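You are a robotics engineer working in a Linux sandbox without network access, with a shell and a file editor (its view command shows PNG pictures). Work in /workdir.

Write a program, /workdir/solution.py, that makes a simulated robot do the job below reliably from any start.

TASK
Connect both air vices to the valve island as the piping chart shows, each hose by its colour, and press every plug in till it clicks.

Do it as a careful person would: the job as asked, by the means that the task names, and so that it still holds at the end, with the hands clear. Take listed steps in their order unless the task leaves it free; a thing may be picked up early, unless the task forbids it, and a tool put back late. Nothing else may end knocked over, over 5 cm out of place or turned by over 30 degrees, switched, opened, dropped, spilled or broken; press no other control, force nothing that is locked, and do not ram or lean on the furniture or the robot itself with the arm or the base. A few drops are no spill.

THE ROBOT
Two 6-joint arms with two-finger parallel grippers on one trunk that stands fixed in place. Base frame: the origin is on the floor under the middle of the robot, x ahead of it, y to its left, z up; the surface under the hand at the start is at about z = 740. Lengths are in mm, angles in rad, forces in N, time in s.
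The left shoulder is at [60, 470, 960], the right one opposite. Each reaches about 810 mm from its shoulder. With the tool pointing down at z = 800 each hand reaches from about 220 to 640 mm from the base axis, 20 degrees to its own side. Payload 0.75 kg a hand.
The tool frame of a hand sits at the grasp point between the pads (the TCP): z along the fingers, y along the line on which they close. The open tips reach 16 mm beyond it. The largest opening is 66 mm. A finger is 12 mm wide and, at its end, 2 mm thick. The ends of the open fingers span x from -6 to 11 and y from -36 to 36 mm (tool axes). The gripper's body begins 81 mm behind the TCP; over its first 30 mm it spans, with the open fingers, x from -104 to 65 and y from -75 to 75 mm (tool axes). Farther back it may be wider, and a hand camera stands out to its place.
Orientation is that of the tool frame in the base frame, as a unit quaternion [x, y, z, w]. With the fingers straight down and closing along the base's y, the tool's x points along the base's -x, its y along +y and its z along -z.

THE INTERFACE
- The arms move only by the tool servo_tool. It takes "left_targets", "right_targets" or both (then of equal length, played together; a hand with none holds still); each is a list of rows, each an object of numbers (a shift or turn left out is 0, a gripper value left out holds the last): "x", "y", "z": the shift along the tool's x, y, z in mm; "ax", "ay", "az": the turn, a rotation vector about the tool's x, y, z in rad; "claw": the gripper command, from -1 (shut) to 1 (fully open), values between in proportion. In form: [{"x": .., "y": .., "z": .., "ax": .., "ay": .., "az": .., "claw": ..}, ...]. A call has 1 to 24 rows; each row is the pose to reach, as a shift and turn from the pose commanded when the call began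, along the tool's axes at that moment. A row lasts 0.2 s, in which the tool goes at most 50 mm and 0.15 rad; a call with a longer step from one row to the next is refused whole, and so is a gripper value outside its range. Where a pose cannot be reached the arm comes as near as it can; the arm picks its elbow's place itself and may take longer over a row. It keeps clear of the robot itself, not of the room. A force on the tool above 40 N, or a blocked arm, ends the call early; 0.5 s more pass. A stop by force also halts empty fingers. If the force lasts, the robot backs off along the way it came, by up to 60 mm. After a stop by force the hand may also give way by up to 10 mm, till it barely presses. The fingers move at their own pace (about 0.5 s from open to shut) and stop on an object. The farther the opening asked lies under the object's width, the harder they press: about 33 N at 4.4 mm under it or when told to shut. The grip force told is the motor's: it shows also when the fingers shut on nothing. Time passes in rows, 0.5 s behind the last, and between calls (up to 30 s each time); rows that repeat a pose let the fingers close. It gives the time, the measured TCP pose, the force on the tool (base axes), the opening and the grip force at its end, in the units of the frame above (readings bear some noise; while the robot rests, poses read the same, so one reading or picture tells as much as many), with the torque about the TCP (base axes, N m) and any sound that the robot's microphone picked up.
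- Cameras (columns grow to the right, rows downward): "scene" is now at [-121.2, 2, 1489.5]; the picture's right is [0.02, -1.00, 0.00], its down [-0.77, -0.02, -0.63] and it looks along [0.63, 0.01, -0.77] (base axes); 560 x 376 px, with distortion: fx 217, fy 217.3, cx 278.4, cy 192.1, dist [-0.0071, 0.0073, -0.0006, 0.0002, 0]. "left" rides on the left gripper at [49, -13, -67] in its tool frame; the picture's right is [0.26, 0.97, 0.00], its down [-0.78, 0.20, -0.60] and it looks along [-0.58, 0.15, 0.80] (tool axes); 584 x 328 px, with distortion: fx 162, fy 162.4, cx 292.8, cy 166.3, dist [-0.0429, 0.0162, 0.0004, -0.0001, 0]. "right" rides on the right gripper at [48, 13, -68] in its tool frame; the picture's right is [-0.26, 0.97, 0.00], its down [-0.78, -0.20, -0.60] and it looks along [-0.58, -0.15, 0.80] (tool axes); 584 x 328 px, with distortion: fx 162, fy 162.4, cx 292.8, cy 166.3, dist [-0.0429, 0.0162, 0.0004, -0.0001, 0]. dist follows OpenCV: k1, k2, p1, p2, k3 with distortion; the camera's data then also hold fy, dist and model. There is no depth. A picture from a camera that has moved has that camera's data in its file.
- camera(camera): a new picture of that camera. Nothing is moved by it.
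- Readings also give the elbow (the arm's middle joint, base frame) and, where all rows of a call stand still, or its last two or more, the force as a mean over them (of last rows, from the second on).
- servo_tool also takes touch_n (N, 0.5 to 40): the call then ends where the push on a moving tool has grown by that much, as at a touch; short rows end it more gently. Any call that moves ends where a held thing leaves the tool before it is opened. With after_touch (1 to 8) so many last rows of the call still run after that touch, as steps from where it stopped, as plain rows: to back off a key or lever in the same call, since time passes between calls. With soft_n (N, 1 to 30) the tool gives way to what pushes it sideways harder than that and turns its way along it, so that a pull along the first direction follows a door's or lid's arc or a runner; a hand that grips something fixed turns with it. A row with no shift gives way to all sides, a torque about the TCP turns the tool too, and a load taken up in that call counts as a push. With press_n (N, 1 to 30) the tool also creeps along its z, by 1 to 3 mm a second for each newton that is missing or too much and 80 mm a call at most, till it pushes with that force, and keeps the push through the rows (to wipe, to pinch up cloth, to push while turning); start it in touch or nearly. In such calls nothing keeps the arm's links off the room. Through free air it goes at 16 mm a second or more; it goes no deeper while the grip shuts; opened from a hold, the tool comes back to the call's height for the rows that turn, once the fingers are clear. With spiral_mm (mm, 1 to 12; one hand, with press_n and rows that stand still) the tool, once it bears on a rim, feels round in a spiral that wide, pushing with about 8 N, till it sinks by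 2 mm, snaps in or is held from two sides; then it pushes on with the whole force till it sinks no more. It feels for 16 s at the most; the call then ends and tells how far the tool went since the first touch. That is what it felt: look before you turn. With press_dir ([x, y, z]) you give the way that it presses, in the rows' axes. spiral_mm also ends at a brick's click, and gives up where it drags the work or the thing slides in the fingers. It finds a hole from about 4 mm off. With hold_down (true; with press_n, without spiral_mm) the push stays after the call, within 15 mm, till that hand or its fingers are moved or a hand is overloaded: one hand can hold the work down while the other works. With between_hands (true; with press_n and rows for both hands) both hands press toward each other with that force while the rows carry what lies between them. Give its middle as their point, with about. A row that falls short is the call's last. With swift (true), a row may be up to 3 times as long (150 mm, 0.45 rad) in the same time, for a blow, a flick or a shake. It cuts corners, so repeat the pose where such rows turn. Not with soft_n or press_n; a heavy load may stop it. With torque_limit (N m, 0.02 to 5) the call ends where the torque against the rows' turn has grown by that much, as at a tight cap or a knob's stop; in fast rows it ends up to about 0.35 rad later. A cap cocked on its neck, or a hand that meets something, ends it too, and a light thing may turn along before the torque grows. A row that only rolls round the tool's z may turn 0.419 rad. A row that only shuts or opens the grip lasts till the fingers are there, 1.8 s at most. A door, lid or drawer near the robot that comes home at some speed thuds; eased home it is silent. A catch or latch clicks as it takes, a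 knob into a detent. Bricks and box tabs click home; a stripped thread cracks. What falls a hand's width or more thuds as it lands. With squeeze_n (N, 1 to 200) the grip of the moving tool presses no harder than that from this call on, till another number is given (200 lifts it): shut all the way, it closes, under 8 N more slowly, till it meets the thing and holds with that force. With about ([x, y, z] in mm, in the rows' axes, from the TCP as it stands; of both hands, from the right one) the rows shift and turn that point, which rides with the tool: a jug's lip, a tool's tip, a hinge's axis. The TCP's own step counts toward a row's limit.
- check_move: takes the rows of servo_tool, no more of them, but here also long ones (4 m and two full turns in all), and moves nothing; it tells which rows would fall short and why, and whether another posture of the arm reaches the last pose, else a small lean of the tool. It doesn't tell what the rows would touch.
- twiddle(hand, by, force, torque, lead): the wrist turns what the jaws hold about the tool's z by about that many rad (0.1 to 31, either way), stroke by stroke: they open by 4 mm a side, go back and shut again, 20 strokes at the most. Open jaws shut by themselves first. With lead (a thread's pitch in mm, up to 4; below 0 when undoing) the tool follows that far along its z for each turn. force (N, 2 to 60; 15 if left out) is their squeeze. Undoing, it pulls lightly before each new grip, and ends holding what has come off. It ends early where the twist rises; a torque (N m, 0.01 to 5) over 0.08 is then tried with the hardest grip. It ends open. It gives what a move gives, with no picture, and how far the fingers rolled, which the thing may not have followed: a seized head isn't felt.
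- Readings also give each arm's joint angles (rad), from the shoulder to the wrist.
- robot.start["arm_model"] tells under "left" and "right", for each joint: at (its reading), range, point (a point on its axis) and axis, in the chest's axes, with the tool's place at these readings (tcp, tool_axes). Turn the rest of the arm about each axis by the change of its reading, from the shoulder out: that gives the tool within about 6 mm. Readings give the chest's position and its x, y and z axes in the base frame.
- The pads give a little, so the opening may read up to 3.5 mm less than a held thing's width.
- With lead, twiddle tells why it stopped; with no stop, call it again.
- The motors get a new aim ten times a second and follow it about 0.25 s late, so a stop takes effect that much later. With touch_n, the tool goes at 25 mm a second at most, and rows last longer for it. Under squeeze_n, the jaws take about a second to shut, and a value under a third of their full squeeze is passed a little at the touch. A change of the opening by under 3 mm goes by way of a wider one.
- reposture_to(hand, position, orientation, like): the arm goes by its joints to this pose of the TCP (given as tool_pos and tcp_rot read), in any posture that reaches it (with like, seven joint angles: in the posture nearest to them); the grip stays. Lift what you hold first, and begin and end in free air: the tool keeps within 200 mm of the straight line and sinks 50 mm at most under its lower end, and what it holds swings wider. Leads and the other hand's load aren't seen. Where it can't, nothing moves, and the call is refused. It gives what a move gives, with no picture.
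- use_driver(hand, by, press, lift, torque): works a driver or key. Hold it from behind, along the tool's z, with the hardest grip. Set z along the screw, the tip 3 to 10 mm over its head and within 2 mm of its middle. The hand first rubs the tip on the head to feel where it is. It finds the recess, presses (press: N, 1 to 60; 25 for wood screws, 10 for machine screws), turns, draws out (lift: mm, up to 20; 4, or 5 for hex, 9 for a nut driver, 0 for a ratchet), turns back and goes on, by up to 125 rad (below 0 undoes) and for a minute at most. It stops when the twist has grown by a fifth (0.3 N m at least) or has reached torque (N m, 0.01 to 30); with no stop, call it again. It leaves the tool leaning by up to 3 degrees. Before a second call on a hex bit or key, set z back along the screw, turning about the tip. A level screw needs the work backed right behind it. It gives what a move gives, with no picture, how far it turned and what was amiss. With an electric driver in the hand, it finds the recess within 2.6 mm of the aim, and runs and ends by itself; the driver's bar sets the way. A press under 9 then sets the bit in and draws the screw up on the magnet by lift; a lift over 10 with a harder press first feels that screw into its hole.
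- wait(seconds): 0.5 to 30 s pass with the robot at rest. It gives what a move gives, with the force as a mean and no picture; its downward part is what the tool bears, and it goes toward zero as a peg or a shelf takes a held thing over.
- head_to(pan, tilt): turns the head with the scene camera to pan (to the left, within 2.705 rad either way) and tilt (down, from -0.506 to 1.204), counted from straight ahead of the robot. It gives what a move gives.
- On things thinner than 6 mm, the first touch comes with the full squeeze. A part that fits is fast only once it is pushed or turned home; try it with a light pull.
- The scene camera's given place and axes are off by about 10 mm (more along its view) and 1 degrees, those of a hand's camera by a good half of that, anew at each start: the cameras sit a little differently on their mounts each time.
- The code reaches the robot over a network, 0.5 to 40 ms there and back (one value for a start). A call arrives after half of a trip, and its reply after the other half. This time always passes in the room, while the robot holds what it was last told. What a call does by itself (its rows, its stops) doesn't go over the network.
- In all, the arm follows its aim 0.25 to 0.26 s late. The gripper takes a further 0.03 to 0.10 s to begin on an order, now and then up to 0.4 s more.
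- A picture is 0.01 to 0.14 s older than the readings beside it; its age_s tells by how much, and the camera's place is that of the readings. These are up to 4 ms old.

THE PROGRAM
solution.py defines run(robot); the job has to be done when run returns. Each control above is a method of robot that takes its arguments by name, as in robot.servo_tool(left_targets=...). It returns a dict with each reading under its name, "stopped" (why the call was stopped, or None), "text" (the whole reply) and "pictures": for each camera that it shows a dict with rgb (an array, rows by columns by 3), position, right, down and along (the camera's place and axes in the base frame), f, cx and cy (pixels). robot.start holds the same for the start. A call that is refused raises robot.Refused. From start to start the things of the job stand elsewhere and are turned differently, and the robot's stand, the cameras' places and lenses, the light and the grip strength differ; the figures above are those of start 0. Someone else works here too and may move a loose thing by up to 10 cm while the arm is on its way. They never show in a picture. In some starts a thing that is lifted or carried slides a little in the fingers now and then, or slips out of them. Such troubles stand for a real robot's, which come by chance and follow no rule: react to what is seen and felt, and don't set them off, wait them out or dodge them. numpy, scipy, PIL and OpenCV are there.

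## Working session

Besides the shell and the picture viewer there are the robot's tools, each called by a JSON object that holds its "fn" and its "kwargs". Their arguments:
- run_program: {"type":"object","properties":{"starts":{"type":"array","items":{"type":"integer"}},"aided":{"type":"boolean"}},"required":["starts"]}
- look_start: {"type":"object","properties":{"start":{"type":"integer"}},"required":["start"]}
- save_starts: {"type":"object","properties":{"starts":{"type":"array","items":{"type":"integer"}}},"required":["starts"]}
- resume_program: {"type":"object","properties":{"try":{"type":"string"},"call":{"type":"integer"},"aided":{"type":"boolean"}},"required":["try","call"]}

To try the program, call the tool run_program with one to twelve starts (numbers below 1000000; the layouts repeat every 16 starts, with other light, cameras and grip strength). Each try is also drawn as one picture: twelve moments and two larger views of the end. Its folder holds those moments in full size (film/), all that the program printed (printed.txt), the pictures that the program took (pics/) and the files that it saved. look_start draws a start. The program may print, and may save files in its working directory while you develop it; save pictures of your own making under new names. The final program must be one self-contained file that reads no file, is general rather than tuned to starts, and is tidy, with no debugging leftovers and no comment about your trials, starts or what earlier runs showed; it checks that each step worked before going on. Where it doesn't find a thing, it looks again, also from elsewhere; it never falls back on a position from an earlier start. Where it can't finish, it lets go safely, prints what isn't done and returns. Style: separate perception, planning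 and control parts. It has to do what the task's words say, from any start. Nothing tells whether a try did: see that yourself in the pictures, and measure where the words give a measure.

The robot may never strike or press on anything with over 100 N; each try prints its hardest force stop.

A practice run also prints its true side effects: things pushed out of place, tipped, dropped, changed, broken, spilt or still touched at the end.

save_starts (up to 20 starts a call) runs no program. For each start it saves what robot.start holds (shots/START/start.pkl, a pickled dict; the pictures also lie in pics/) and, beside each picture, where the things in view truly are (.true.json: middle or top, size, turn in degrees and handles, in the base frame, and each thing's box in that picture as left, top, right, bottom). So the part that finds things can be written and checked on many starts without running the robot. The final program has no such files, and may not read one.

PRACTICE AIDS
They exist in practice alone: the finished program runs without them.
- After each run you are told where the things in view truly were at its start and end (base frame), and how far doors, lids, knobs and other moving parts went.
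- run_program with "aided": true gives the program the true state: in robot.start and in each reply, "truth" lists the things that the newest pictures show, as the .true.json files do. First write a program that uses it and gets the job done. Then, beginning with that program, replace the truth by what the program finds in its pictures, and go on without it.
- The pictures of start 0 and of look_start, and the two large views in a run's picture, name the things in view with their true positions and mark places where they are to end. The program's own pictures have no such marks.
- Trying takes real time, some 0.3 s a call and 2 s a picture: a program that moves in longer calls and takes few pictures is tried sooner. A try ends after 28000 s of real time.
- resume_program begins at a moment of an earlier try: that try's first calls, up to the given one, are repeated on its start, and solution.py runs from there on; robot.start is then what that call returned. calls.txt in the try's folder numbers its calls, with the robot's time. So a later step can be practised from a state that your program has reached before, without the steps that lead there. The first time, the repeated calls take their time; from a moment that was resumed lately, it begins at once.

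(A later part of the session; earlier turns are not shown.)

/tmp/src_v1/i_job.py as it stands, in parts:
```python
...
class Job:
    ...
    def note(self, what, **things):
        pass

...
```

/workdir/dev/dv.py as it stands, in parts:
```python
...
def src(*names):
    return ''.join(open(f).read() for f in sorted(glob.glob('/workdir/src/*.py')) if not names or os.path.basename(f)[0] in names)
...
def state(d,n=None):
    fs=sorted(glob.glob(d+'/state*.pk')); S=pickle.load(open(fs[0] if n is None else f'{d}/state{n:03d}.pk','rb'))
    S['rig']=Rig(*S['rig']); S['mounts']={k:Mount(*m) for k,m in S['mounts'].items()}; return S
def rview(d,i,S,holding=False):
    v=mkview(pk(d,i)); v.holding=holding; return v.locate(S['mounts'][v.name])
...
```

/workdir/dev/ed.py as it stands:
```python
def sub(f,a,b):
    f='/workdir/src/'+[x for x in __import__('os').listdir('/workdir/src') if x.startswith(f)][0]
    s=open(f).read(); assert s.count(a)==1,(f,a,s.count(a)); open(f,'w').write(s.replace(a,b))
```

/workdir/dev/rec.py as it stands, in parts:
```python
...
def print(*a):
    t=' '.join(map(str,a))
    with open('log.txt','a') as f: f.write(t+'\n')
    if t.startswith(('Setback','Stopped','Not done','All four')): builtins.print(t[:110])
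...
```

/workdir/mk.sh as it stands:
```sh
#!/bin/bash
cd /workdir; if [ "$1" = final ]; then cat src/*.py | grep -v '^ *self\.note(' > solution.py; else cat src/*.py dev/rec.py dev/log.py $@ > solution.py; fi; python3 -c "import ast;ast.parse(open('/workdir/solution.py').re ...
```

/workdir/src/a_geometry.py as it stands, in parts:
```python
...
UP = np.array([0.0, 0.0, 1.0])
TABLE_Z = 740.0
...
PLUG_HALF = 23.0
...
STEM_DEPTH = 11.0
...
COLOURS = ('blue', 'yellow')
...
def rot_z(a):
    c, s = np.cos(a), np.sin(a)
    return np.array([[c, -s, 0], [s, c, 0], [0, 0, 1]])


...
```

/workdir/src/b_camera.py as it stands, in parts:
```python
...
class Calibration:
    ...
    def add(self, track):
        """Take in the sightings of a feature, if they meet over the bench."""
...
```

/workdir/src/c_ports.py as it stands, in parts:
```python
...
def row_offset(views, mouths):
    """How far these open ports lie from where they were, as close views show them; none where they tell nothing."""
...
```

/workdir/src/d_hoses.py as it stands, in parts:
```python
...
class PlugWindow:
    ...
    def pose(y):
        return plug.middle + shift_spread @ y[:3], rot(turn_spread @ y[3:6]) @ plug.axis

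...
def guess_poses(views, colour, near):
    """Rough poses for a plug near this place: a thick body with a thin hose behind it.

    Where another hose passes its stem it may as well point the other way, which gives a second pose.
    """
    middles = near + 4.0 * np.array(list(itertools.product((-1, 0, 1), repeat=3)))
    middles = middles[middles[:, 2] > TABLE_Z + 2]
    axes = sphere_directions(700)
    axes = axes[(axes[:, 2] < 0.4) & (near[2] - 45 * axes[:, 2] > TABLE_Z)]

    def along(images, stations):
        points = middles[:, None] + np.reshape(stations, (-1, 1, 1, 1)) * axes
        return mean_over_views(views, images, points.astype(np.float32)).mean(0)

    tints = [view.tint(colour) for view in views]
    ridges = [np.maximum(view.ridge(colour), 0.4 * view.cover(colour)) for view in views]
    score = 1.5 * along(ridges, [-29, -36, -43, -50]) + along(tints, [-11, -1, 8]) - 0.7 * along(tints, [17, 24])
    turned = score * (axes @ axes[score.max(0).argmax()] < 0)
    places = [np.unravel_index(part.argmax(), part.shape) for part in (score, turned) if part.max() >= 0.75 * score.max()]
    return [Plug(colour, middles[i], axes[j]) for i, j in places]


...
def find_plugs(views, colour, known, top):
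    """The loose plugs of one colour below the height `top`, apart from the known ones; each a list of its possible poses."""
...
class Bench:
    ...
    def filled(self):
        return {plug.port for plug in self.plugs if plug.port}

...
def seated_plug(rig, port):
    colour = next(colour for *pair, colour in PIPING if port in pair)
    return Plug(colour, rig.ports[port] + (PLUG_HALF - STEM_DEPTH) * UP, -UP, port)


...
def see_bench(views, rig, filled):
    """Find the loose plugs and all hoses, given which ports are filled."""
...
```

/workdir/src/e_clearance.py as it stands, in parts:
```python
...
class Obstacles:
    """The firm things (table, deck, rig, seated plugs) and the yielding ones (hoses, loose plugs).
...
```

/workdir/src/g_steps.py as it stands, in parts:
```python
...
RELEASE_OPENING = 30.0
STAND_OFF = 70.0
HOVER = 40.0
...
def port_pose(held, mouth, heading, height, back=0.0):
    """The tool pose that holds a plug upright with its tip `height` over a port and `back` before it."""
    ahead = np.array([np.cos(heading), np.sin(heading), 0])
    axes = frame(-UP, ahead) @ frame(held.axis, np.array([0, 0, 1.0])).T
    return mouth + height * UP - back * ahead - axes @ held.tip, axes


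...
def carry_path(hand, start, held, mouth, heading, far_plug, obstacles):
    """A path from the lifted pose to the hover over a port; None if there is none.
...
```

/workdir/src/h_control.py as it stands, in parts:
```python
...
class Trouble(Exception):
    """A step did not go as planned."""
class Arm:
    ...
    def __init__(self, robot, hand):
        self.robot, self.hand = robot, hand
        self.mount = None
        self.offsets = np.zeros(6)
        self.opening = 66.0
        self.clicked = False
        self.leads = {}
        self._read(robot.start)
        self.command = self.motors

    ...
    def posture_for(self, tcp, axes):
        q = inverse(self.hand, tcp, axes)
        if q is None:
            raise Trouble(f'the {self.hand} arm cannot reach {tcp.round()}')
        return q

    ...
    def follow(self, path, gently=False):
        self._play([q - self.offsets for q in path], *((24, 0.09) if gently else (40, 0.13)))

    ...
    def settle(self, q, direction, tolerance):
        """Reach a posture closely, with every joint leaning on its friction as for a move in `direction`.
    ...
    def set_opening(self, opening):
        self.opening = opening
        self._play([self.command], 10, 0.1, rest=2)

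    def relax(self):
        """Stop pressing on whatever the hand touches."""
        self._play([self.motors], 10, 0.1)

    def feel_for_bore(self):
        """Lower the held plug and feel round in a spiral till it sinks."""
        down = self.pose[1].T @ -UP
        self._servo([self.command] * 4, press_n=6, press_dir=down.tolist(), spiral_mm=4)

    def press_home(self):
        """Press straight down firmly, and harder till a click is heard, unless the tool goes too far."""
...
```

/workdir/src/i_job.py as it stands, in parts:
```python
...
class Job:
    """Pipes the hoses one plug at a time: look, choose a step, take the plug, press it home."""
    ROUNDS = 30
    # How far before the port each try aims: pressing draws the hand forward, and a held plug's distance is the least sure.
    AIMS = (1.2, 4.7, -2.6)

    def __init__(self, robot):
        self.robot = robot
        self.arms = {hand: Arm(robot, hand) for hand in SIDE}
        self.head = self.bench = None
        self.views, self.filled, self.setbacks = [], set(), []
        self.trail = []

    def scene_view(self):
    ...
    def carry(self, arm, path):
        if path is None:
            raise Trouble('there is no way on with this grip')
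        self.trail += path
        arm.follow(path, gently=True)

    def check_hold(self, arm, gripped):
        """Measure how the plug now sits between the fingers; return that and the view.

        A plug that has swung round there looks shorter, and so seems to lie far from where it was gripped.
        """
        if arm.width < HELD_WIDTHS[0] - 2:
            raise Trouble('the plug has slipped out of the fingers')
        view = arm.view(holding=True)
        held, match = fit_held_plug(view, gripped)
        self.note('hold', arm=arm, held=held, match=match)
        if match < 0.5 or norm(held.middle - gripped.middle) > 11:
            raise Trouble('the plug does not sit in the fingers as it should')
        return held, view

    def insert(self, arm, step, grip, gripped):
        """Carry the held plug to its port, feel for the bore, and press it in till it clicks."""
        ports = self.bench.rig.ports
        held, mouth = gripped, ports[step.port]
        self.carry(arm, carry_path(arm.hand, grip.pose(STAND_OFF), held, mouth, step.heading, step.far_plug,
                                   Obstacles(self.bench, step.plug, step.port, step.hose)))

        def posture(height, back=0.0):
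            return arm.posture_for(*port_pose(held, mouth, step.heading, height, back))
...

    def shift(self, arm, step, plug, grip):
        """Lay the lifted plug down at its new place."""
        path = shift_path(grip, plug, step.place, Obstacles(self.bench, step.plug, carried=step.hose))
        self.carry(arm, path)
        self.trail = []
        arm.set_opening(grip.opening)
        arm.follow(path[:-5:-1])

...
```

View /workdir/v/a.png

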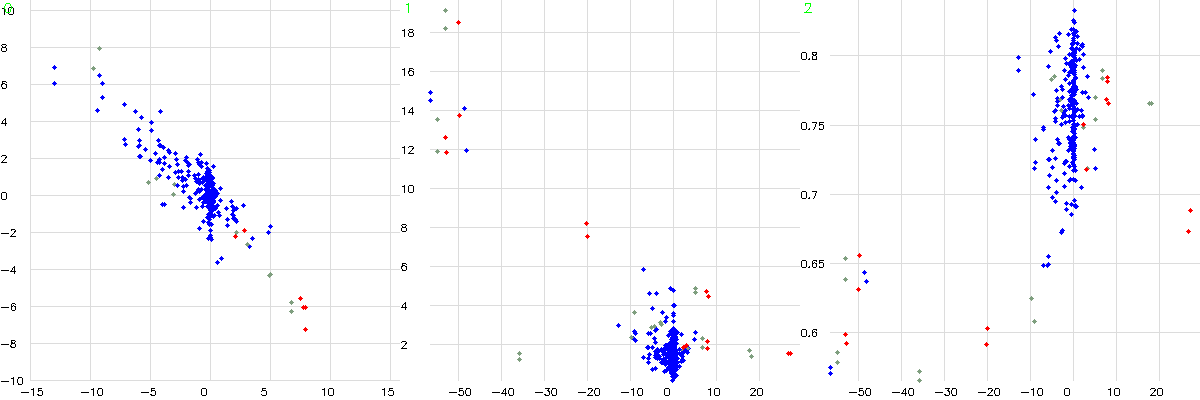

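```bash
cd /workdir && python3 - <<'E'
exec(open('dev/ed.py').read())
sub('i','''    # How far before the port each try aims: pressing draws the hand forward, and a held plug's distance is the least sure.
    AIMS = (1.2, 4.7, -2.6)
''','')
sub('i','gripped.middle) > 11','gripped.middle) > 9.5')
s=open('src/i_job.py').read(); a=s.index('    def insert('); b=s.index('    def shift(')
s=s[:a]+'''    def line_up(self, arm, step, gripped, back):
        """Hover `back` before the port's mouth, measuring plug and port on the way down; return both."""
        ports, held, views = self.bench.rig.ports, gripped, []
        for height in (30, 15):
            arm.settle(arm.posture_for(*port_pose(held, ports[step.port], step.heading, height)), -UP, 4.0)
            held, view = self.check_hold(arm, gripped)
            views.append(view)
        mouth = ports[step.port] + row_offset(views, [ports[port] for port in ports if port not in self.filled])
        self.note('mouth', port=step.port, mouth=mouth)
        arm.settle(arm.posture_for(*port_pose(held, mouth, step.heading, 6, back)), -UP, 0.7)
        self.note('over', arm=arm, held=held, mouth=mouth)
        return held, mouth

    def insert(self, arm, step, grip, gripped):
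        """Carry the held plug to its port, feel for the bore, and press it in till it clicks.

        The plug's distance from the camera is the least sure, so a new try aims farther or nearer.
        """
        self.carry(arm, carry_path(arm.hand, grip.pose(STAND_OFF), gripped, self.bench.rig.ports[step.port], step.heading,
                                   step.far_plug, Obstacles(self.bench, step.plug, step.port, step.hose)))
        back = 0.5
        for _ in range(3):
            held, mouth = self.line_up(arm, step, gripped, back)
            arm.feel_for_bore()
            self.note('felt', arm=arm, held=held, mouth=mouth)
            tcp, axes = arm.pose
            ahead, aside, height = (tcp + axes @ held.tip - mouth) @ rot_z(step.heading)
            if arm.clicked or (np.hypot(ahead, aside) < 8 and 3 < -height < STEM_DEPTH + 4):
                arm.press_home()
                self.note('pressed', arm=arm, held=held, mouth=mouth)
            if arm.clicked:
                break
            fell_short = ahead < -6 and height < -3
            back += -5 if fell_short else 4
            tcp, axes = arm.pose
            arm.follow([arm.posture_for(tcp + 25 * UP, axes),
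                        arm.posture_for(*port_pose(held, mouth, step.heading, HOVER))], gently=True)
        else:
            raise Trouble('the plug did not click home')
        self.filled.add(step.port)
        self.trail = []
        print(f'A {held.colour} plug has clicked into {step.port}.')
        arm.relax()
        arm.set_opening(RELEASE_OPENING)
        tcp, axes = arm.pose
        way_out = [(tcp - 25 * axes[:, 2], axes), port_pose(held, mouth, step.heading, 25, 50),
                   port_pose(held, mouth, step.heading, HOVER, 90)]
        arm.follow([arm.posture_for(*pose) for pose in way_out], gently=True)

'''+s[b:]
open('src/i_job.py','w').write(s)
sub('h','''        down = self.pose[1].T @ -UP
''','''        self.clicked = False
        down = self.pose[1].T @ -UP
''')
sub('d','''    turned = score *''','''    score *= middles[:, 2:] + PLUG_HALF * axes[:, 2] > TABLE_Z - 3
    turned = score *''')
E
cat > dev/x8.py <<'E'
exec(open('/workdir/dev/dv.py').read()); exec(src('a','b','c','d'))
for d,n in(('017_start15',73),('017_start8',95)):
    d='/workdir/runs/'+d; S=state(d,n); vs=[rview(d,j,S) for j in range(n-S['nv'],n)]
    for p in see_bench(vs,S['rig'],S['filled']).plugs:
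        if not p.port: print(p)
    for c in COLOURS: print([[(p.middle.round(),p.axis,round(p.doubt,2)) for p in ps] for ps in find_plugs(vs,c,[seated_plug(S['rig'],p) for p in S['filled'] if seated_plug(S['rig'],p).colour==c],880) if len(ps)>1])
E
python3 dev/x8.py
```

```text
Plug(colour='blue', middle=array([312.66,  13.15, 749.09]), axis=array([-0.02, -0.91, -0.41]), port=None, doubt=np.float64(0.024374241019300635))
Plug(colour='blue', middle=array([374.94, 433.07, 748.  ]), axis=array([ 0.22,  0.98, -0.  ]), port=None, doubt=0.0)
Plug(colour='yellow', middle=array([319.94,  42.54, 761.14]), axis=array([-0.63,  0.24, -0.74]), port=None, doubt=np.float64(0.016328549561717254))
Plug(colour='yellow', middle=array([417.99, 363.62, 748.  ]), axis=array([ 0.09,  1.  , -0.  ]), port=None, doubt=np.float64(0.03164250288663273))
Plug(colour='yellow', middle=array([417.81, -61.14, 748.  ]), axis=array([ 0.07, -1.  ,  0.  ]), port=None, doubt=np.float64(0.018890064332825418))
[]
[]
Plug(colour='blue', middle=array([333.18,   9.45, 748.  ]), axis=array([-0.08, -1.  ,  0.  ]), port=None, doubt=np.float64(0.0015341199469978695))
Plug(colour='blue', middle=array([359.26, 431.67, 748.  ]), axis=array([ 0.06,  1.  , -0.  ]), port=None, doubt=0.0)
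Plug(colour='blue', middle=array([478.28, -32.08, 748.  ]), axis=array([-0.1 , -0.99,  0.  ]), port=None, doubt=np.float64(0.008016463283373243))
Plug(colour='blue', middle=array([440.5 , 386.97, 748.  ]), axis=array([-0.17,  0.99,  0.  ]), port=None, doubt=np.float64(0.002719478444310308))
Plug(colour='yellow', middle=array([ 296.87, -221.59,  757.11]), axis=array([-1.  ,  0.03,  0.07]), port=None, doubt=np.float64(0.04620719802970308))
Plug(colour='yellow', middle=array([501.38,  45.78, 748.  ]), axis=array([-0.16,  0.99,  0.  ]), port=None, doubt=np.float64(0.015453174460475116))
Plug(colour='yellow', middle=array([ 288.88, -207.53,  748.  ]), axis=array([-0.85,  0.53,  0.  ]), port=None, doubt=np.float64(0.06669322794088256))
[[(array([226., 539., 756.]), array([-0.11, -0.88, -0.46]), np.float64(0.01)), (array([227., 541., 762.]), array([ 0.18,  0.97, -0.13]), np.float64(0.07))], [(array([230., 513., 748.]), array([-0.01, -1.  , -0.  ]), np.float64(0.01)), (array([229., 517., 757.]), array([ 0.38,  0.71, -0.59]), np.float64(0.16))]]
[]
```

```bash
cd /workdir && ./mk.sh
```

```text
1921 solution.py
```

{"fn": "run_program", "kwargs": {"starts": [32,33,34,35,38,39,41,42,43,44,45,40], "aided": true}}

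```text
start 32: the program ran to its end; ended at 1247 s after 691 calls; force stops 0; side effects: none; picture: runs/019_start32/film.png
truly, at the start (base frame, mm): blue air hose middle [234.0, 114.0, 744.0]; blue hose plug middle [224.0, 327.0, 748.0], turned -145.0 degrees; blue hose plug middle [244.0, -98.0, 748.0], turned -124.0 degrees; yellow air hose middle [296.0, 41.0, 744.0]; yellow hose plug middle [313.0, 253.0, 748.0], turned 3.0 degrees; yellow hose plug middle [279.0, -171.0, 748.0], turned -163.0 degrees; blue air hose middle [343.0, 172.0, 744.0]; blue hose plug middle [304.0, 381.0, 748.0], turned -132.0 degrees; blue hose plug middle [382.0, -38.0, 748.0], turned -117.0 degrees; yellow air hose middle [418.0, -52.0, 744.0]; yellow hose plug middle [424.0, 161.0, 748.0], turned -150.0 degrees; yellow hose plug middle [412.0, -265.0, 748.0], turned -150.0 degrees; piping chart middle [730.0, 90.0, 873.0], turned -98.0 degrees
truly, at the end (base frame, mm): blue air hose middle [515.0, -51.0, 931.0]; blue hose plug middle [511.0, 34.0, 814.0], turned 86.0 degrees; blue hose plug middle [510.0, -145.0, 835.0], turned 169.0 degrees; yellow air hose middle [515.0, -117.0, 928.0]; yellow hose plug middle [510.0, -18.0, 813.0], turned 30.0 degrees; yellow hose plug middle [510.0, -225.0, 835.0], turned -119.0 degrees; blue air hose middle [511.0, 189.0, 936.0]; blue hose plug middle [510.0, 265.0, 835.0], turned -57.0 degrees; blue hose plug middle [509.0, 138.0, 815.0], turned -150.0 degrees; yellow air hose middle [512.0, 209.0, 919.0]; yellow hose plug middle [510.0, 345.0, 835.0], turned -81.0 degrees; yellow hose plug middle [510.0, 86.0, 813.0], turned -151.0 degrees
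Setback: the plug did not click home.
Setback: the fingers shut to 8.8 mm, so the grip has missed.
All four hoses are connected.

start 33: the program ran to its end; ended at 818 s after 470 calls; force stops 0; side effects: none; picture: runs/019_start33/film.png
truly, at the start (base frame, mm): blue air hose middle [285.0, 138.0, 744.0]; blue hose plug middle [309.0, 349.0, 748.0], turned -155.0 degrees; blue hose plug middle [261.0, -74.0, 748.0], turned -133.0 degrees; yellow air hose middle [320.0, -74.0, 744.0]; yellow hose plug middle [296.0, 138.0, 748.0], turned 144.0 degrees; yellow hose plug middle [347.0, -285.0, 748.0], turned 146.0 degrees; blue air hose middle [345.0, 14.0, 746.0]; blue hose plug middle [368.0, 225.0, 748.0], turned 20.0 degrees; blue hose plug middle [299.0, -194.0, 749.0], turned -107.0 degrees; yellow air hose middle [404.0, -53.0, 744.0]; yellow hose plug middle [385.0, 159.0, 748.0], turned -145.0 degrees; yellow hose plug middle [423.0, -265.0, 748.0], turned -143.0 degrees
truly, at the end (base frame, mm): blue air hose middle [505.0, 137.0, 934.0]; blue hose plug middle [510.0, 215.0, 836.0], turned -28.0 degrees; blue hose plug middle [510.0, 88.0, 813.0], turned 89.0 degrees; yellow air hose middle [510.0, -169.0, 929.0]; yellow hose plug middle [509.0, -68.0, 813.0], turned -1.0 degrees; yellow hose plug middle [510.0, -275.0, 835.0], turned -124.0 degrees; blue air hose middle [512.0, -102.0, 931.0]; blue hose plug middle [510.0, -16.0, 813.0], turned 54.0 degrees; blue hose plug middle [510.0, -195.0, 835.0], turned -153.0 degrees; yellow air hose middle [521.0, 159.0, 918.0]; yellow hose plug middle [510.0, 295.0, 835.0], turned -44.0 degrees; yellow hose plug middle [510.0, 36.0, 813.0], turned -170.0 degrees
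All four hoses are connected.

start 34: the program ran to its end; ended at 811 s after 475 calls; force stops 0; side effects: none; picture: runs/019_start34/film.png
truly, at the start (base frame, mm): blue air hose middle [246.0, -37.0, 744.0]; blue hose plug middle [261.0, 175.0, 748.0], turned -152.0 degrees; blue hose plug middle [230.0, -250.0, 748.0], turned -130.0 degrees; yellow air hose middle [332.0, -3.0, 744.0]; yellow hose plug middle [321.0, 210.0, 748.0], turned 167.0 degrees; yellow hose plug middle [321.0, -214.0, 748.0], turned 42.0 degrees; blue air hose middle [334.0, 68.0, 748.0]; blue hose plug middle [350.0, 278.0, 748.0], turned 1.0 degrees; blue hose plug middle [272.0, -135.0, 749.0], turned 160.0 degrees; yellow air hose middle [401.0, 32.0, 744.0]; yellow hose plug middle [408.0, 245.0, 748.0], turned -151.0 degrees; yellow hose plug middle [395.0, -181.0, 748.0], turned -150.0 degrees; piping chart middle [714.0, -28.0, 873.0], turned -86.0 degrees
truly, at the end (base frame, mm): blue air hose middle [507.0, 191.0, 934.0]; blue hose plug middle [510.0, 265.0, 835.0], turned 14.0 degrees; blue hose plug middle [510.0, 138.0, 813.0], turned 90.0 degrees; yellow air hose middle [507.0, -118.0, 929.0]; yellow hose plug middle [509.0, -18.0, 813.0], turned -7.0 degrees; yellow hose plug middle [510.0, -225.0, 835.0], turned -120.0 degrees; blue air hose middle [508.0, -46.0, 931.0]; blue hose plug middle [509.0, 34.0, 813.0], turned 171.0 degrees; blue hose plug middle [510.0, -145.0, 835.0], turned 66.0 degrees; yellow air hose middle [519.0, 208.0, 918.0]; yellow hose plug middle [510.0, 345.0, 835.0], turned -48.0 degrees; yellow hose plug middle [510.0, 86.0, 813.0], turned -168.0 degrees
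All four hoses are connected.

start 35: the program ran to its end; ended at 872 s after 497 calls; force stops 0; side effects: none; picture: runs/019_start35/film.png
truly, at the start (base frame, mm): blue air hose middle [249.0, 70.0, 744.0]; blue hose plug middle [266.0, 282.0, 748.0], turned 164.0 degrees; blue hose plug middle [212.0, -139.0, 748.0], turned -7.0 degrees; yellow air hose middle [273.0, -1.0, 744.0]; yellow hose plug middle [310.0, 209.0, 748.0], turned 180.0 degrees; yellow hose plug middle [240.0, -212.0, 748.0], turned 175.0 degrees; blue air hose middle [423.0, 57.0, 745.0]; blue hose plug middle [427.0, 269.0, 748.0], turned 177.0 degrees; blue hose plug middle [379.0, -149.0, 749.0], turned -108.0 degrees; yellow air hose middle [391.0, 8.0, 744.0]; yellow hose plug middle [387.0, 220.0, 748.0], turned 87.0 degrees; yellow hose plug middle [400.0, -205.0, 748.0], turned 169.0 degrees; piping chart middle [749.0, 21.0, 873.0], turned -98.0 degrees
truly, at the end (base frame, mm): blue air hose middle [505.0, 139.0, 934.0]; blue hose plug middle [510.0, 215.0, 835.0], turned -10.0 degrees; blue hose plug middle [510.0, 88.0, 813.0], turned 93.0 degrees; yellow air hose middle [517.0, 158.0, 918.0]; yellow hose plug middle [510.0, 295.0, 835.0], turned -55.0 degrees; yellow hose plug middle [509.0, 36.0, 813.0], turned 163.0 degrees; blue air hose middle [512.0, -103.0, 931.0]; blue hose plug middle [509.0, -16.0, 813.0], turned 31.0 degrees; blue hose plug middle [510.0, -195.0, 835.0], turned -178.0 degrees; yellow air hose middle [514.0, -168.0, 929.0]; yellow hose plug middle [510.0, -68.0, 813.0], turned -26.0 degrees; yellow hose plug middle [510.0, -275.0, 835.0], turned -124.0 degrees
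All four hoses are connected.

start 38: the program ran to its end; ended at 1204 s after 691 calls; force stops 1, the hardest at 40 N; side effects: none; picture: runs/019_start38/film.png
truly, at the start (base frame, mm): blue air hose middle [299.0, 170.0, 744.0]; blue hose plug middle [286.0, 382.0, 748.0], turned -145.0 degrees; blue hose plug middle [310.0, -43.0, 748.0], turned -123.0 degrees; yellow air hose middle [332.0, 47.0, 744.0]; yellow hose plug middle [346.0, 259.0, 748.0], turned -153.0 degrees; yellow hose plug middle [319.0, -166.0, 748.0], turned -152.0 degrees; blue air hose middle [451.0, 210.0, 748.0]; blue hose plug middle [465.0, 422.0, 748.0], turned -180.0 degrees; blue hose plug middle [422.0, -1.0, 748.0], turned -14.0 degrees; yellow air hose middle [417.0, 78.0, 744.0]; yellow hose plug middle [373.0, 287.0, 748.0], turned 177.0 degrees; yellow hose plug middle [445.0, -132.0, 748.0], turned 128.0 degrees; piping chart middle [784.0, 183.0, 873.0], turned -99.0 degrees
truly, at the end (base frame, mm): blue air hose middle [564.0, -352.0, 783.0]; blue hose plug middle [491.0, -164.0, 753.0], turned 29.0 degrees; blue hose plug middle [625.0, -544.0, 730.0], turned -166.0 degrees; yellow air hose middle [562.0, 258.0, 918.0]; yellow hose plug middle [560.0, 395.0, 835.0], turned -41.0 degrees; yellow hose plug middle [560.0, 136.0, 813.0], turned 160.0 degrees; blue air hose middle [570.0, 238.0, 934.0]; blue hose plug middle [560.0, 315.0, 835.0], turned 9.0 degrees; blue hose plug middle [560.0, 188.0, 813.0], turned 140.0 degrees; yellow air hose middle [569.0, -69.0, 929.0]; yellow hose plug middle [561.0, 32.0, 813.0], turned -28.0 degrees; yellow hose plug middle [560.0, -175.0, 835.0], turned -124.0 degrees
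Setback: the plug did not click home.
Setback: the right arm was stopped: stopped in row 4 (right hand): the force on the tool passed its limit at 4
Setback: the plug did not click home.
Not done: CLAMP 2 to A2 (blue).

start 39: the program ran to its end; ended at 1026 s after 578 calls; force stops 1, the hardest at 40 N; side effects: none; picture: runs/019_start39/film.png
truly, at the start (base frame, mm): blue air hose middle [303.0, 119.0, 746.0]; blue hose plug middle [322.0, 328.0, 748.0], turned -175.0 degrees; blue hose plug middle [216.0, -69.0, 749.0], turned -127.0 degrees; yellow air hose middle [272.0, 44.0, 744.0]; yellow hose plug middle [239.0, 254.0, 748.0], turned -145.0 degrees; yellow hose plug middle [299.0, -167.0, 748.0], turned -130.0 degrees; blue air hose middle [374.0, 113.0, 744.0]; blue hose plug middle [388.0, 325.0, 748.0], turned -152.0 degrees; blue hose plug middle [361.0, -100.0, 748.0], turned -130.0 degrees; yellow air hose middle [401.0, -86.0, 744.0]; yellow hose plug middle [428.0, 125.0, 748.0], turned -156.0 degrees; yellow hose plug middle [373.0, -297.0, 748.0], turned -155.0 degrees; piping chart middle [718.0, -101.0, 873.0], turned -91.0 degrees
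truly, at the end (base frame, mm): blue air hose middle [514.0, 136.0, 935.0]; blue hose plug middle [510.0, 215.0, 835.0], turned -61.0 degrees; blue hose plug middle [509.0, 88.0, 814.0], turned 148.0 degrees; yellow air hose middle [507.0, 163.0, 917.0]; yellow hose plug middle [509.0, 295.0, 836.0], turned 98.0 degrees; yellow hose plug middle [510.0, 36.0, 813.0], turned -172.0 degrees; blue air hose middle [515.0, -104.0, 932.0]; blue hose plug middle [511.0, -16.0, 813.0], turned 30.0 degrees; blue hose plug middle [510.0, -195.0, 836.0], turned -173.0 degrees; yellow air hose middle [516.0, -169.0, 929.0]; yellow hose plug middle [510.0, -68.0, 813.0], turned -29.0 degrees; yellow hose plug middle [510.0, -275.0, 835.0], turned -123.0 degrees
Setback: the left arm was stopped: stopped in row 2 (left hand): the force on the tool passed its limit at 40 
All four hoses are connected.

start 41: the program ran to its end; ended at 871 s after 484 calls; force stops 0; side effects: none; picture: runs/019_start41/film.png
truly, at the start (base frame, mm): blue air hose middle [311.0, 130.0, 744.0]; blue hose plug middle [345.0, 340.0, 748.0], turned -158.0 degrees; blue hose plug middle [276.0, -80.0, 748.0], turned -136.0 degrees; yellow air hose middle [391.0, -140.0, 744.0]; yellow hose plug middle [362.0, 71.0, 748.0], turned -141.0 degrees; yellow hose plug middle [419.0, -351.0, 748.0], turned -140.0 degrees; blue air hose middle [432.0, 87.0, 744.0]; blue hose plug middle [445.0, 300.0, 748.0], turned 112.0 degrees; blue hose plug middle [424.0, -126.0, 748.0], turned 121.0 degrees; yellow air hose middle [454.0, -33.0, 744.0]; yellow hose plug middle [448.0, 180.0, 748.0], turned 150.0 degrees; yellow hose plug middle [456.0, -247.0, 748.0], turned 156.0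 degrees
truly, at the end (base frame, mm): blue air hose middle [562.0, -101.0, 931.0]; blue hose plug middle [560.0, -16.0, 813.0], turned 79.0 degrees; blue hose plug middle [560.0, -195.0, 835.0], turned -174.0 degrees; yellow air hose middle [567.0, -168.0, 929.0]; yellow hose plug middle [560.0, -68.0, 813.0], turned 8.0 degrees; yellow hose plug middle [560.0, -275.0, 835.0], turned -127.0 degrees; blue air hose middle [568.0, 139.0, 935.0]; blue hose plug middle [560.0, 215.0, 835.0], turned -61.0 degrees; blue hose plug middle [560.0, 88.0, 813.0], turned -150.0 degrees; yellow air hose middle [563.0, 160.0, 919.0]; yellow hose plug middle [560.0, 295.0, 835.0], turned -54.0 degrees; yellow hose plug middle [560.0, 36.0, 813.0], turned -141.0 degrees
All four hoses are connected.

start 42: the program ran to its end; ended at 852 s after 492 calls; force stops 0; side effects: none; picture: runs/019_start42/film.png
truly, at the start (base frame, mm): blue air hose middle [327.0, 118.0, 744.0]; blue hose plug middle [359.0, 328.0, 748.0], turned -156.0 degrees; blue hose plug middle [294.0, -93.0, 748.0], turned -136.0 degrees; yellow air hose middle [332.0, 20.0, 744.0]; yellow hose plug middle [365.0, 230.0, 748.0], turned 82.0 degrees; yellow hose plug middle [300.0, -191.0, 748.0], turned 160.0 degrees; blue air hose middle [415.0, 144.0, 744.0]; blue hose plug middle [459.0, 349.0, 748.0], turned -56.0 degrees; blue hose plug middle [414.0, -68.0, 748.0], turned -157.0 degrees; yellow air hose middle [424.0, 64.0, 747.0]; yellow hose plug middle [315.0, 246.0, 749.0], turned -53.0 degrees; yellow hose plug middle [493.0, -135.0, 748.0], turned 32.0 degrees
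truly, at the end (base frame, mm): blue air hose middle [568.0, -59.0, 931.0]; blue hose plug middle [560.0, 34.0, 813.0], turned -3.0 degrees; blue hose plug middle [561.0, -145.0, 835.0], turned 103.0 degrees; yellow air hose middle [561.0, -118.0, 929.0]; yellow hose plug middle [560.0, -18.0, 813.0], turned -5.0 degrees; yellow hose plug middle [560.0, -225.0, 835.0], turned -123.0 degrees; blue air hose middle [567.0, 185.0, 934.0]; blue hose plug middle [560.0, 265.0, 835.0], turned -56.0 degrees; blue hose plug middle [560.0, 138.0, 813.0], turned -150.0 degrees; yellow air hose middle [559.0, 210.0, 919.0]; yellow hose plug middle [559.0, 345.0, 836.0], turned -47.0 degrees; yellow hose plug middle [559.0, 86.0, 813.0], turned -151.0 degrees
All four hoses are connected.

start 43: the program ran to its end; ended at 1628 s after 880 calls; force stops 1, the hardest at 40 N; side effects: none; picture: runs/019_start43/film.png
truly, at the start (base frame, mm): blue air hose middle [262.0, 28.0, 744.0]; blue hose plug middle [281.0, 240.0, 748.0], turned -154.0 degrees; blue hose plug middle [242.0, -184.0, 748.0], turned -132.0 degrees; yellow air hose middle [323.0, -186.0, 744.0]; yellow hose plug middle [331.0, 27.0, 748.0], turned -151.0 degrees; yellow hose plug middle [315.0, -399.0, 748.0], turned -150.0 degrees; blue air hose middle [390.0, -32.0, 744.0]; blue hose plug middle [390.0, 181.0, 748.0], turned -148.0 degrees; blue hose plug middle [388.0, -245.0, 748.0], turned -127.0 degrees; yellow air hose middle [419.0, -155.0, 744.0]; yellow hose plug middle [409.0, 57.0, 748.0], turned -146.0 degrees; yellow hose plug middle [428.0, -368.0, 748.0], turned -146.0 degrees; piping chart middle [729.0, -131.0, 873.0], turned -94.0 degrees
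truly, at the end (base frame, mm): blue air hose middle [508.0, -200.0, 931.0]; blue hose plug middle [509.0, -116.0, 813.0], turned 91.0 degrees; blue hose plug middle [510.0, -295.0, 835.0], turned 156.0 degrees; yellow air hose middle [513.0, -266.0, 929.0]; yellow hose plug middle [509.0, -168.0, 814.0], turned 28.0 degrees; yellow hose plug middle [510.0, -375.0, 835.0], turned -137.0 degrees; blue air hose middle [511.0, 53.0, 936.0]; blue hose plug middle [510.0, 115.0, 835.0], turned 176.0 degrees; blue hose plug middle [510.0, -12.0, 813.0], turned -86.0 degrees; yellow air hose middle [507.0, 59.0, 919.0]; yellow hose plug middle [510.0, 195.0, 835.0], turned -34.0 degrees; yellow hose plug middle [509.0, -64.0, 814.0], turned 176.0 degrees
Setback: the plug did not click home.
Setback: the plug did not click home.
Setback: the plug did not click home.
Setback: the right arm was stopped: stopped in row 5 (right hand): the force on the tool passed its limit at 4
All four hoses are connected.

start 44: the program ran to its end; ended at 1215 s after 665 calls; force stops 1, the hardest at 40 N; side effects: none; picture: runs/019_start44/film.png
truly, at the start (base frame, mm): blue air hose middle [247.0, 51.0, 744.0]; blue hose plug middle [261.0, 264.0, 748.0], turned -152.0 degrees; blue hose plug middle [232.0, -161.0, 748.0], turned -130.0 degrees; yellow air hose middle [348.0, -34.0, 744.0]; yellow hose plug middle [324.0, 177.0, 748.0], turned -167.0 degrees; yellow hose plug middle [372.0, -246.0, 748.0], turned 174.0 degrees; blue air hose middle [354.0, 49.0, 744.0]; blue hose plug middle [333.0, 261.0, 748.0], turned -170.0 degrees; blue hose plug middle [375.0, -163.0, 748.0], turned 174.0 degrees; yellow air hose middle [411.0, -43.0,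 744.0]; yellow hose plug middle [404.0, 170.0, 748.0], turned -147.0 degrees; yellow hose plug middle [419.0, -256.0, 748.0], turned -146.0 degrees; piping chart middle [701.0, -110.0, 873.0], turned -94.0 degrees
truly, at the end (base frame, mm): blue air hose middle [511.0, -105.0, 931.0]; blue hose plug middle [510.0, -16.0, 813.0], turned 10.0 degrees; blue hose plug middle [509.0, -195.0, 836.0], turned 39.0 degrees; yellow air hose middle [513.0, -169.0, 929.0]; yellow hose plug middle [510.0, -68.0, 814.0], turned -3.0 degrees; yellow hose plug middle [510.0, -275.0, 835.0], turned -125.0 degrees; blue air hose middle [510.0, 139.0, 934.0]; blue hose plug middle [510.0, 215.0, 835.0], turned 1.0 degrees; blue hose plug middle [510.0, 88.0, 813.0], turned 149.0 degrees; yellow air hose middle [517.0, 157.0, 919.0]; yellow hose plug middle [510.0, 295.0, 835.0], turned -55.0 degrees; yellow hose plug middle [510.0, 36.0, 814.0], turned 153.0 degrees
Setback: the left arm was stopped: stopped in row 3 (left hand): the force on the tool passed its limit at 40 
Setback: the plug did not click home.
All four hoses are connected.

start 45: the program ran to its end; ended at 1182 s after 706 calls; force stops 1, the hardest at 40 N; side effects: none; picture: runs/019_start45/film.png
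truly, at the start (base frame, mm): blue air hose middle [285.0, 82.0, 744.0]; blue hose plug middle [305.0, 294.0, 748.0], turned 150.0 degrees; blue hose plug middle [262.0, -130.0, 748.0], turned 39.0 degrees; yellow air hose middle [363.0, 85.0, 744.0]; yellow hose plug middle [403.0, 293.0, 748.0], turned 166.0 degrees; yellow hose plug middle [288.0, -113.0, 748.0], turned -5.0 degrees; blue air hose middle [338.0, -25.0, 746.0]; blue hose plug middle [322.0, 187.0, 748.0], turned 167.0 degrees; blue hose plug middle [350.0, -238.0, 748.0], turned 20.0 degrees; yellow air hose middle [408.0, -17.0, 744.0]; yellow hose plug middle [417.0, 196.0, 748.0], turned -151.0 degrees; yellow hose plug middle [400.0, -230.0, 748.0], turned -150.0 degrees
truly, at the end (base frame, mm): blue air hose middle [510.0, -99.0, 931.0]; blue hose plug middle [510.0, -16.0, 813.0], turned 91.0 degrees; blue hose plug middle [510.0, -195.0, 835.0], turned 177.0 degrees; yellow air hose middle [507.0, 143.0, 915.0]; yellow hose plug middle [510.0, 294.0, 839.0], turned -60.0 degrees; yellow hose plug middle [511.0, 36.0, 814.0], turned -164.0 degrees; blue air hose middle [507.0, 122.0, 918.0]; blue hose plug middle [510.0, 215.0, 835.0], turned -9.0 degrees; blue hose plug middle [510.0, 87.0, 814.0], turned 174.0 degrees; yellow air hose middle [516.0, -167.0, 929.0]; yellow hose plug middle [510.0, -68.0, 813.0], turned -13.0 degrees; yellow hose plug middle [510.0, -275.0, 836.0], turned -117.0 degrees
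Setback: the right arm was stopped: stopped in row 1 (right hand): the held thing left the tool; the commanded
Setback: the plug does not lie as it was seen.
Setback: the left arm was stopped: stopped in row 2 (left hand): the held thing left the tool; the commanded p
Setback: the left arm was stopped: stopped in row 24 (left hand): the force on the tool passed its limit at 40
All four hoses are connected.

start 40: the program ran to its end; ended at 885 s after 496 calls; force stops 0; side effects: none; picture: runs/019_start40/film.png
truly, at the start (base frame, mm): blue air hose middle [346.0, 218.0, 744.0]; blue hose plug middle [360.0, 431.0, 748.0], turned -152.0 degrees; blue hose plug middle [331.0, 6.0, 748.0], turned -130.0 degrees; yellow air hose middle [379.0, -59.0, 744.0]; yellow hose plug middle [376.0, 154.0, 748.0], turned -148.0 degrees; yellow hose plug middle [382.0, -272.0, 748.0], turned -147.0 degrees; blue air hose middle [462.0, 171.0, 744.0]; blue hose plug middle [442.0, 383.0, 748.0], turned 129.0 degrees; blue hose plug middle [481.0, -41.0, 748.0], turned -166.0 degrees; yellow air hose middle [441.0, -61.0, 744.0]; yellow hose plug middle [432.0, 152.0, 748.0], turned -174.0 degrees; yellow hose plug middle [437.0, -274.0, 748.0], turned 168.0 degrees
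truly, at the end (base frame, mm): blue air hose middle [563.0, -55.0, 931.0]; blue hose plug middle [560.0, 34.0, 813.0], turned -2.0 degrees; blue hose plug middle [560.0, -145.0, 835.0], turned 43.0 degrees; yellow air hose middle [563.0, -117.0, 929.0]; yellow hose plug middle [560.0, -18.0, 813.0], turned 30.0 degrees; yellow hose plug middle [560.0, -225.0, 836.0], turned -121.0 degrees; blue air hose middle [561.0, 189.0, 934.0]; blue hose plug middle [560.0, 265.0, 835.0], turned 0.0 degrees; blue hose plug middle [560.0, 138.0, 813.0], turned 150.0 degrees; yellow air hose middle [569.0, 210.0, 919.0]; yellow hose plug middle [560.0, 345.0, 835.0], turned -32.0 degrees; yellow hose plug middle [560.0, 86.0, 813.0], turned -142.0 degrees
All four hoses are connected.
```

```bash
cd /workdir; sed -n '/A yellow plug has clicked into B2\|clicked into OPEN 2/,$p' runs/019_start38/log.txt | tail -n 95 | cut -c1-215
```

```text
[238 p74 t407] aim [453.7   84.56 758.12] tilt 47 ax [-0.7  -0.22 -0.68] true[447.  84. 757.] tilt 47 match 0.84 rev 0.66
[242 p74 t415] down err(tool) [-0.66  0.29 -1.92] dz 2.0 reach 11.0 lean 25 w 34.1
[243 p74 t416] shut held [ 4.62  0.   10.06] lean 24.9 y -0.00 w 16.4
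[248 p75 t426] hold held [ 3.19 -0.   11.94] lean 24.9 y -0.00 world [569.92 188.89 854.14] tilt 0 true[562. 188. 854.] tilt 1 match 0.73 w 16.4
[250 p76 t428] hold held [ 3.48 -0.   11.67] lean 24.9 y -0.00 world [567.65 188.78 837.86] tilt 0 true[561. 188. 838.] tilt 1 match 0.72 w 16.4
[250 p76 t428] mouth shift [-0.1   0.99  0.43] at [567.7  189.83 801.43]
[252 p76 t432] over tip-mouth(fwd,left,up) [-0.58 -0.4   5.92] tilt 0 w 16.4
    call 253 servo_tool ['heard: snap']
[253 p76 t447] felt tip-mouth(fwd,left,up) [  1.77  -1.14 -10.57] tilt 3 w 16.1 F [-3.5, 1.5, 0.8] click True the left tool went since the first touch: [0.1, -0.2, -6.4] stopped in row 4 (left hand): it sank and bea
[255 p76 t449] pressed tip-mouth(fwd,left,up) [  1.08  -0.77 -11.95] tilt 3 w 15.9 F [2.3, 1.2, 16.1] click True 
A blue plug has clicked into A1.
[281 p85 t481] look views 9 seated [0.87, 0.88, 0.87, 0.87] b0.70 [292 381 748]90 [317 -42 748]90 | b0.56 A1 CLAMP 1 | y0.68 [353 258 748]90 [ 326 -164  748]90 | y0.63 OPEN 2 B2
[281 p85 t481] step yellow [353. 258. 748.] -> OPEN 1 left lean 35 side [-0.01  0.    1.  ] w 34.0 reach 7.9 heading -40 cost 2.6
[283 p86 t495] aim [353.46 258.54 746.48] tilt 90 ax [0.04 1.   0.01] true[346. 259. 748.] tilt 90 match 0.87 rev 0.67
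[286 p87 t500] aim [353.46 258.66 746.67] tilt 89 ax [0.05 1.   0.01] true[346. 259. 748.] tilt 90 match 0.89 rev 0.69
[289 p87 t506] down err(tool) [-0.57 -0.48  1.81] dz -1.8 reach 7.9 lean 35 w 34.1
[290 p87 t508] shut held [3.16 0.   9.77] lean 35.2 y 0.00 w 16.9
[295 p88 t520] hold held [ 2.24 -0.   10.44] lean 35.2 y 0.00 world [569.55 395.25 874.71] tilt 0 true[563. 394. 874.] tilt 1 match 0.73 w 16.9
[297 p89 t522] hold held [ 2.32 -0.   10.08] lean 35.2 y 0.00 world [566.3  398.72 860.49] tilt 0 true[560. 396. 860.] tilt 1 match 0.74 w 16.9
[297 p89 t522] mouth shift [0.55 0.7  0.21] at [567.95 396.93 823.21]
[302 p89 t533] over tip-mouth(fwd,left,up) [-0.22 -0.41  5.82] tilt 0 w 16.9
    call 303 servo_tool ['heard: snap']
[303 p89 t543] felt tip-mouth(fwd,left,up) [ -0.74  -1.11 -10.28] tilt 1 w 16.9 F [-4.0, -1.5, 0.1] click True the left tool went since the first touch: [0.1, 0.3, -6.0] stopped in row 4 (left hand): it sank and bea
[305 p89 t545] pressed tip-mouth(fwd,left,up) [ -0.73  -0.86 -10.64] tilt 1 w 16.9 F [-3.2, 0.4, 17.6] click True 
A yellow plug has clicked into OPEN 1.
[331 p98 t575] look views 9 seated [0.82, 0.74, 0.72, 0.87, 0.87] b0.70 [292 381 748]90 [318 -42 748]90 | b0.50 A1 CLAMP 1 | y0.57 [432 152 756]51 OPEN 1 | y0.62 B2 OPEN 2
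[331 p98 t575] step yellow [432. 152. 756.] -> B1 left lean 35 side [-0.5  -0.41  0.77] w 34.0 reach 11.0 heading 10 cost 1.7
[333 p99 t585] aim [432.35 153.39 755.75] tilt 51 ax [-0.71 -0.31 -0.63] true[424. 153. 756.] tilt 50 match 0.87 rev 0.68
[337 p100 t593] aim [431.86 153.77 756.3 ] tilt 51 ax [-0.7  -0.31 -0.64] true[424. 153. 756.] tilt 50 match 0.86 rev 0.72
[344 p100 t608] down err(tool) [1.21 1.75 0.27] dz -0.1 reach 11.0 lean 35 w 34.1
[345 p100 t609] shut held [ 3.02 -0.    8.41] lean 35.2 y -0.00 w 14.8
[350 p101 t619] hold held [ 2.23 -0.    9.68] lean 35.2 y -0.00 world [568.11 137.91 855.24] tilt 0 true[560. 137. 855.] tilt 1 match 0.75 w 14.8
[352 p102 t621] hold held [ 2.26 -0.    9.65] lean 35.2 y -0.00 world [568.48 136.1  839.19] tilt 0 true[561. 135. 839.] tilt 1 match 0.76 w 14.8
[352 p102 t621] mouth shift [-0.01  1.26 -0.05] at [567.89 138.   800.95]
[353 p102 t624] over tip-mouth(fwd,left,up) [-0.52  0.47  5.81] tilt 0 w 14.8
[354 p102 t634] felt tip-mouth(fwd,left,up) [ 0.34 -1.07 -8.13] tilt 0 w 14.8 F [-1.1, 1.5, 1.3] click False the left tool went since the first touch: [0.3, -0.1, -5.3] stopped in row 4 (left hand): it sank and bear
    call 356 servo_tool ['heard: snap']
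[356 p102 t636] pressed tip-mouth(fwd,left,up) [  0.34  -0.7  -10.65] tilt 0 w 14.8 F [-1.6, 4.6, 14.9] click True 
A yellow plug has clicked into B1.
[382 p111 t667] look views 9 seated [0.82, 0.88, 0.88, 0.82, 0.87, 0.87] b0.70 [293 381 748]90 [318 -42 748]90 | y0.57 B1 OPEN 1 | y0.65 B2 OPEN 2
[382 p111 t667] step blue [318. -42. 748.] -> CLAMP 2 right lean 25 side [-0.01 -0.    1.  ] w 34.0 reach 7.9 heading 10 cost 3.2
[384 p112 t677] aim [317.72 -42.73 748.77] tilt 87 ax [ 0.06 -1.   -0.05] true[310. -43. 748.] tilt 90 match 0.88 rev 0.68
[387 p113 t681] aim [317.98 -42.92 749.1 ] tilt 86 ax [ 0.06 -1.   -0.07] true[310. -43. 748.] tilt 90 match 0.88 rev 0.73
[394 p113 t696] down err(tool) [1.31 0.28 1.29] dz -0.6 reach 7.9 lean 25 w 34.1
[395 p113 t697] shut held [ 0.92 -0.    9.2 ] lean 25.2 y -0.00 w 17.2
[401 p114 t711] hold held [ 0.15  0.   12.33] lean 25.2 y -0.00 world [569.98 -95.77 871.94] tilt 1 true[562. -96. 871.] tilt 3 match 0.77 w 16.9
[404 p115 t715] hold held [ 0.24  0.   12.23] lean 25.2 y -0.00 world [568.4  -95.23 861.5 ] tilt 1 true[560. -95. 860.] tilt 2 match 0.78 w 16.9
[404 p115 t715] mouth shift [ 0.86 -0.53  0.54] at [569.21 -95.24 823.54]
[410 p115 t727] over tip-mouth(fwd,left,up) [-1.84 -2.54  4.01] tilt 1 w 16.9
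[411 p115 t745] felt tip-mouth(fwd,left,up) [-1.48 -4.22  0.66] tilt 2 w 16.9 F [-0.1, 1.6, 11.1] click False the right tool went since the first touch: [-1.8, -3.0, -0.7]
[415 p116 t750] hold held [ 2.53  0.   10.27] lean 25.2 y -0.00 world [570.07 -94.31 875.99] tilt 0 true[565. -94. 876.] tilt 12 match 0.81 w 16.9
[418 p117 t754] hold held [ 2.63  0.   10.14] lean 25.2 y -0.00 world [567.09 -96.21 859.66] tilt 0 true[562. -96. 860.] tilt 12 match 0.82 w 16.9
[418 p117 t754] mouth shift [ 0.88 -0.25  0.5 ] at [569.23 -94.96 823.5 ]
[424 p117 t766] over tip-mouth(fwd,left,up) [-4.12  0.52  5.24] tilt 0 w 16.9
[425 p117 t783] felt tip-mouth(fwd,left,up) [-0.08  2.56 -0.55] tilt 3 w 16.9 F [10.9, 13.8, 8.0] click False the right tool went since the first touch: [1.0, 1.1, -0.7]
[428 p118 t787] hold held [ 2.43  0.   10.11] lean 25.2 y -0.00 world [567.14 -97.97 873.51] tilt 0 true[562. -98. 874.] tilt 11 match 0.81 w 16.9
[430 p119 t789] hold held [2.48 0.   9.94] lean 25.2 y -0.00 world [566.2  -95.93 859.2 ] tilt 0 true[561. -95. 859.] tilt 11 match 0.82 w 16.9
[430 p119 t789] mouth shift [ 0.77 -0.43  0.46] at [569.13 -95.14 823.46]
[436 p119 t800] over tip-mouth(fwd,left,up) [-8.29 -0.46  7.36] tilt 0 w 16.9
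[437 p119 t809] felt tip-mouth(fwd,left,up) [-6.38  0.52 -6.24] tilt 2 w 16.6 F [-4.3, -2.7, 2.2] click False the right tool went since the first touch: [1.3, 0.7, -2.5] stopped in row 4 (right hand): it sank and be
[442 p119 t815] pressed tip-mouth(fwd,left,up) [-6.27 -1.17 -8.76] tilt 2 w 16.6 F [2.0, -3.9, 30.3] click False 
Setback: the plug did not click home.
    call 445 servo_tool ['stopped in row 4 (right hand): the force on the tool passed its limit at 40 N (the readings are from after the stop); the commanded pose is now the measured one']
Setback: the right arm was stopped: stopped in row 4 (right hand): the force on the tool passed its limit at 40 N (the readings are from after the stop); the commanded pose is now the measured one.
[495 p136 t876] look views 17 seated [0.88, 0.93, 0.94, 0.85, 0.9, 0.88] b0.81 [565 -93 841]8 [296  48 754]52 | b0.60 A1 CLAMP 1 | y0.64 B1 OPEN 1 | y0.70 OPEN 2 B2
[495 p136 t876] step blue [565. -93. 841.] -> CLAMP 2 right lean 15 side [-0.87 -0.49 -0.07] w 34.0 reach 11.0 heading 25 cost 4.3
[498 p137 t896] aim [565.57 -94.28 840.78] tilt 8 ax [ 0.12 -0.07 -0.99] true[557. -95. 841.] tilt 7 match 0.90 rev 0.77
[502 p138 t904] aim [565.42 -94.13 840.91] tilt 7 ax [ 0.11 -0.05 -0.99] true[557. -95. 841.] tilt 7 match 0.84 rev 0.69
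[508 p138 t916] down err(tool) [-0.61  1.03 -0.41] dz 0.6 reach 11.0 lean 15 w 33.8
[509 p138 t917] shut held [3.73 0.   6.93] lean 14.8 y 0.00 w 15.1
[514 p139 t927] hold held [ 9.6  -0.    1.85] lean 14.8 y 0.00 world [561.91 -97.85 873.41] tilt 0 true[561. -95. 877.] tilt 21 match 0.70 w 14.8
[516 p140 t929] hold held [ 9.68 -0.    1.81] lean 14.8 y 0.00 world [568.86 -94.76 859.38] tilt 0 true[568. -91. 863.] tilt 21 match 0.71 w 14.8
[516 p140 t929] mouth shift [ 0.65 -0.05  0.52] at [569.   -94.75 823.52]
[519 p140 t934] over tip-mouth(fwd,left,up) [-0.14 -0.24  5.55] tilt 0 w 14.8
[520 p140 t948] felt tip-mouth(fwd,left,up) [ -0.98  -8.96 -13.07] tilt 4 w 14.8 F [4.8, 5.2, 12.8] click False the right tool went since the first touch: [-1.5, -10.5, -0.5]
[524 p141 t954] hold held [ 9.54 -0.    1.51] lean 14.8 y 0.00 world [563.35 -97.47 872.97] tilt 0 true[563. -94. 876.] tilt 19 match 0.73 w 14.8
[526 p142 t956] hold held [9.31 0.   1.85] lean 14.8 y 0.00 world [568.32 -94.84 859.52] tilt 0 true[568. -91. 863.] tilt 19 match 0.72 w 14.8
[526 p142 t956] mouth shift [ 0.87 -0.32  0.62] at [569.22 -95.03 823.62]
[528 p142 t960] over tip-mouth(fwd,left,up) [-4.37 -0.49  6.46] tilt 0 w 14.8
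[529 p142 t975] felt tip-mouth(fwd,left,up) [ -0.58  -9.61 -12.91] tilt 4 w 14.8 F [1.7, -1.7, 15.5] click False the right tool went since the first touch: [1.5, -9.4, -0.3]
[533 p143 t980] hold held [9.5 0.  1.5] lean 14.8 y 0.00 world [562.66 -96.88 870.77] tilt 0 true[562. -93. 874.] tilt 19 match 0.72 w 14.8
[535 p144 t982] hold held [9.54 0.   1.48] lean 14.8 y 0.00 world [567.6  -96.   862.27] tilt 0 true[567. -92. 866.] tilt 20 match 0.72 w 14.8
[535 p144 t982] mouth shift [0. 0. 0.] at [568.35 -94.7  823.  ]
[541 p144 t994] over tip-mouth(fwd,left,up) [-9.91  0.75  5.37] tilt 0 w 14.8
[542 p144 t1006] felt tip-mouth(fwd,left,up) [ -2.04   2.29 -10.77] tilt 3 w 14.8 F [0.1, 1.5, -2.2] click False the right tool went since the first touch: [3.0, 2.6, -7.4] stopped in row 4 (right hand): it sank and
[547 p144 t1012] pressed tip-mouth(fwd,left,up) [ -2.03   2.15 -12.06] tilt 4 w 14.8 F [6.6, 2.4, 34.4] click False 
Setback: the plug did not click home.
    call 553 servo_tool ['heard: thud']
[601 p161 t1079] look views 17 seated [0.88, 0.93, 0.93, 0.87, 0.9, 0.84] b0.60 A1 CLAMP 1 | y0.65 OPEN 1 B1 | y0.72 OPEN 2 B2
[601 p161 t1079] step
[646 p178 t1141] look views 17 seated [0.88, 0.94, 0.93, 0.87, 0.91, 0.88] b0.62 CLAMP 1 A1 | y0.66 OPEN 1 B1 | y0.72 B2 OPEN 2
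[646 p178 t1141] step
[691 p195 t1204] look views 17 seated [0.88, 0.93, 0.93, 0.88, 0.9, 0.87] b0.62 CLAMP 1 A1 | y0.65 B1 OPEN 1 | y0.71 B2 OPEN 2
[691 p195 t1204] step
Not done: CLAMP 2 to A2 (blue).
```

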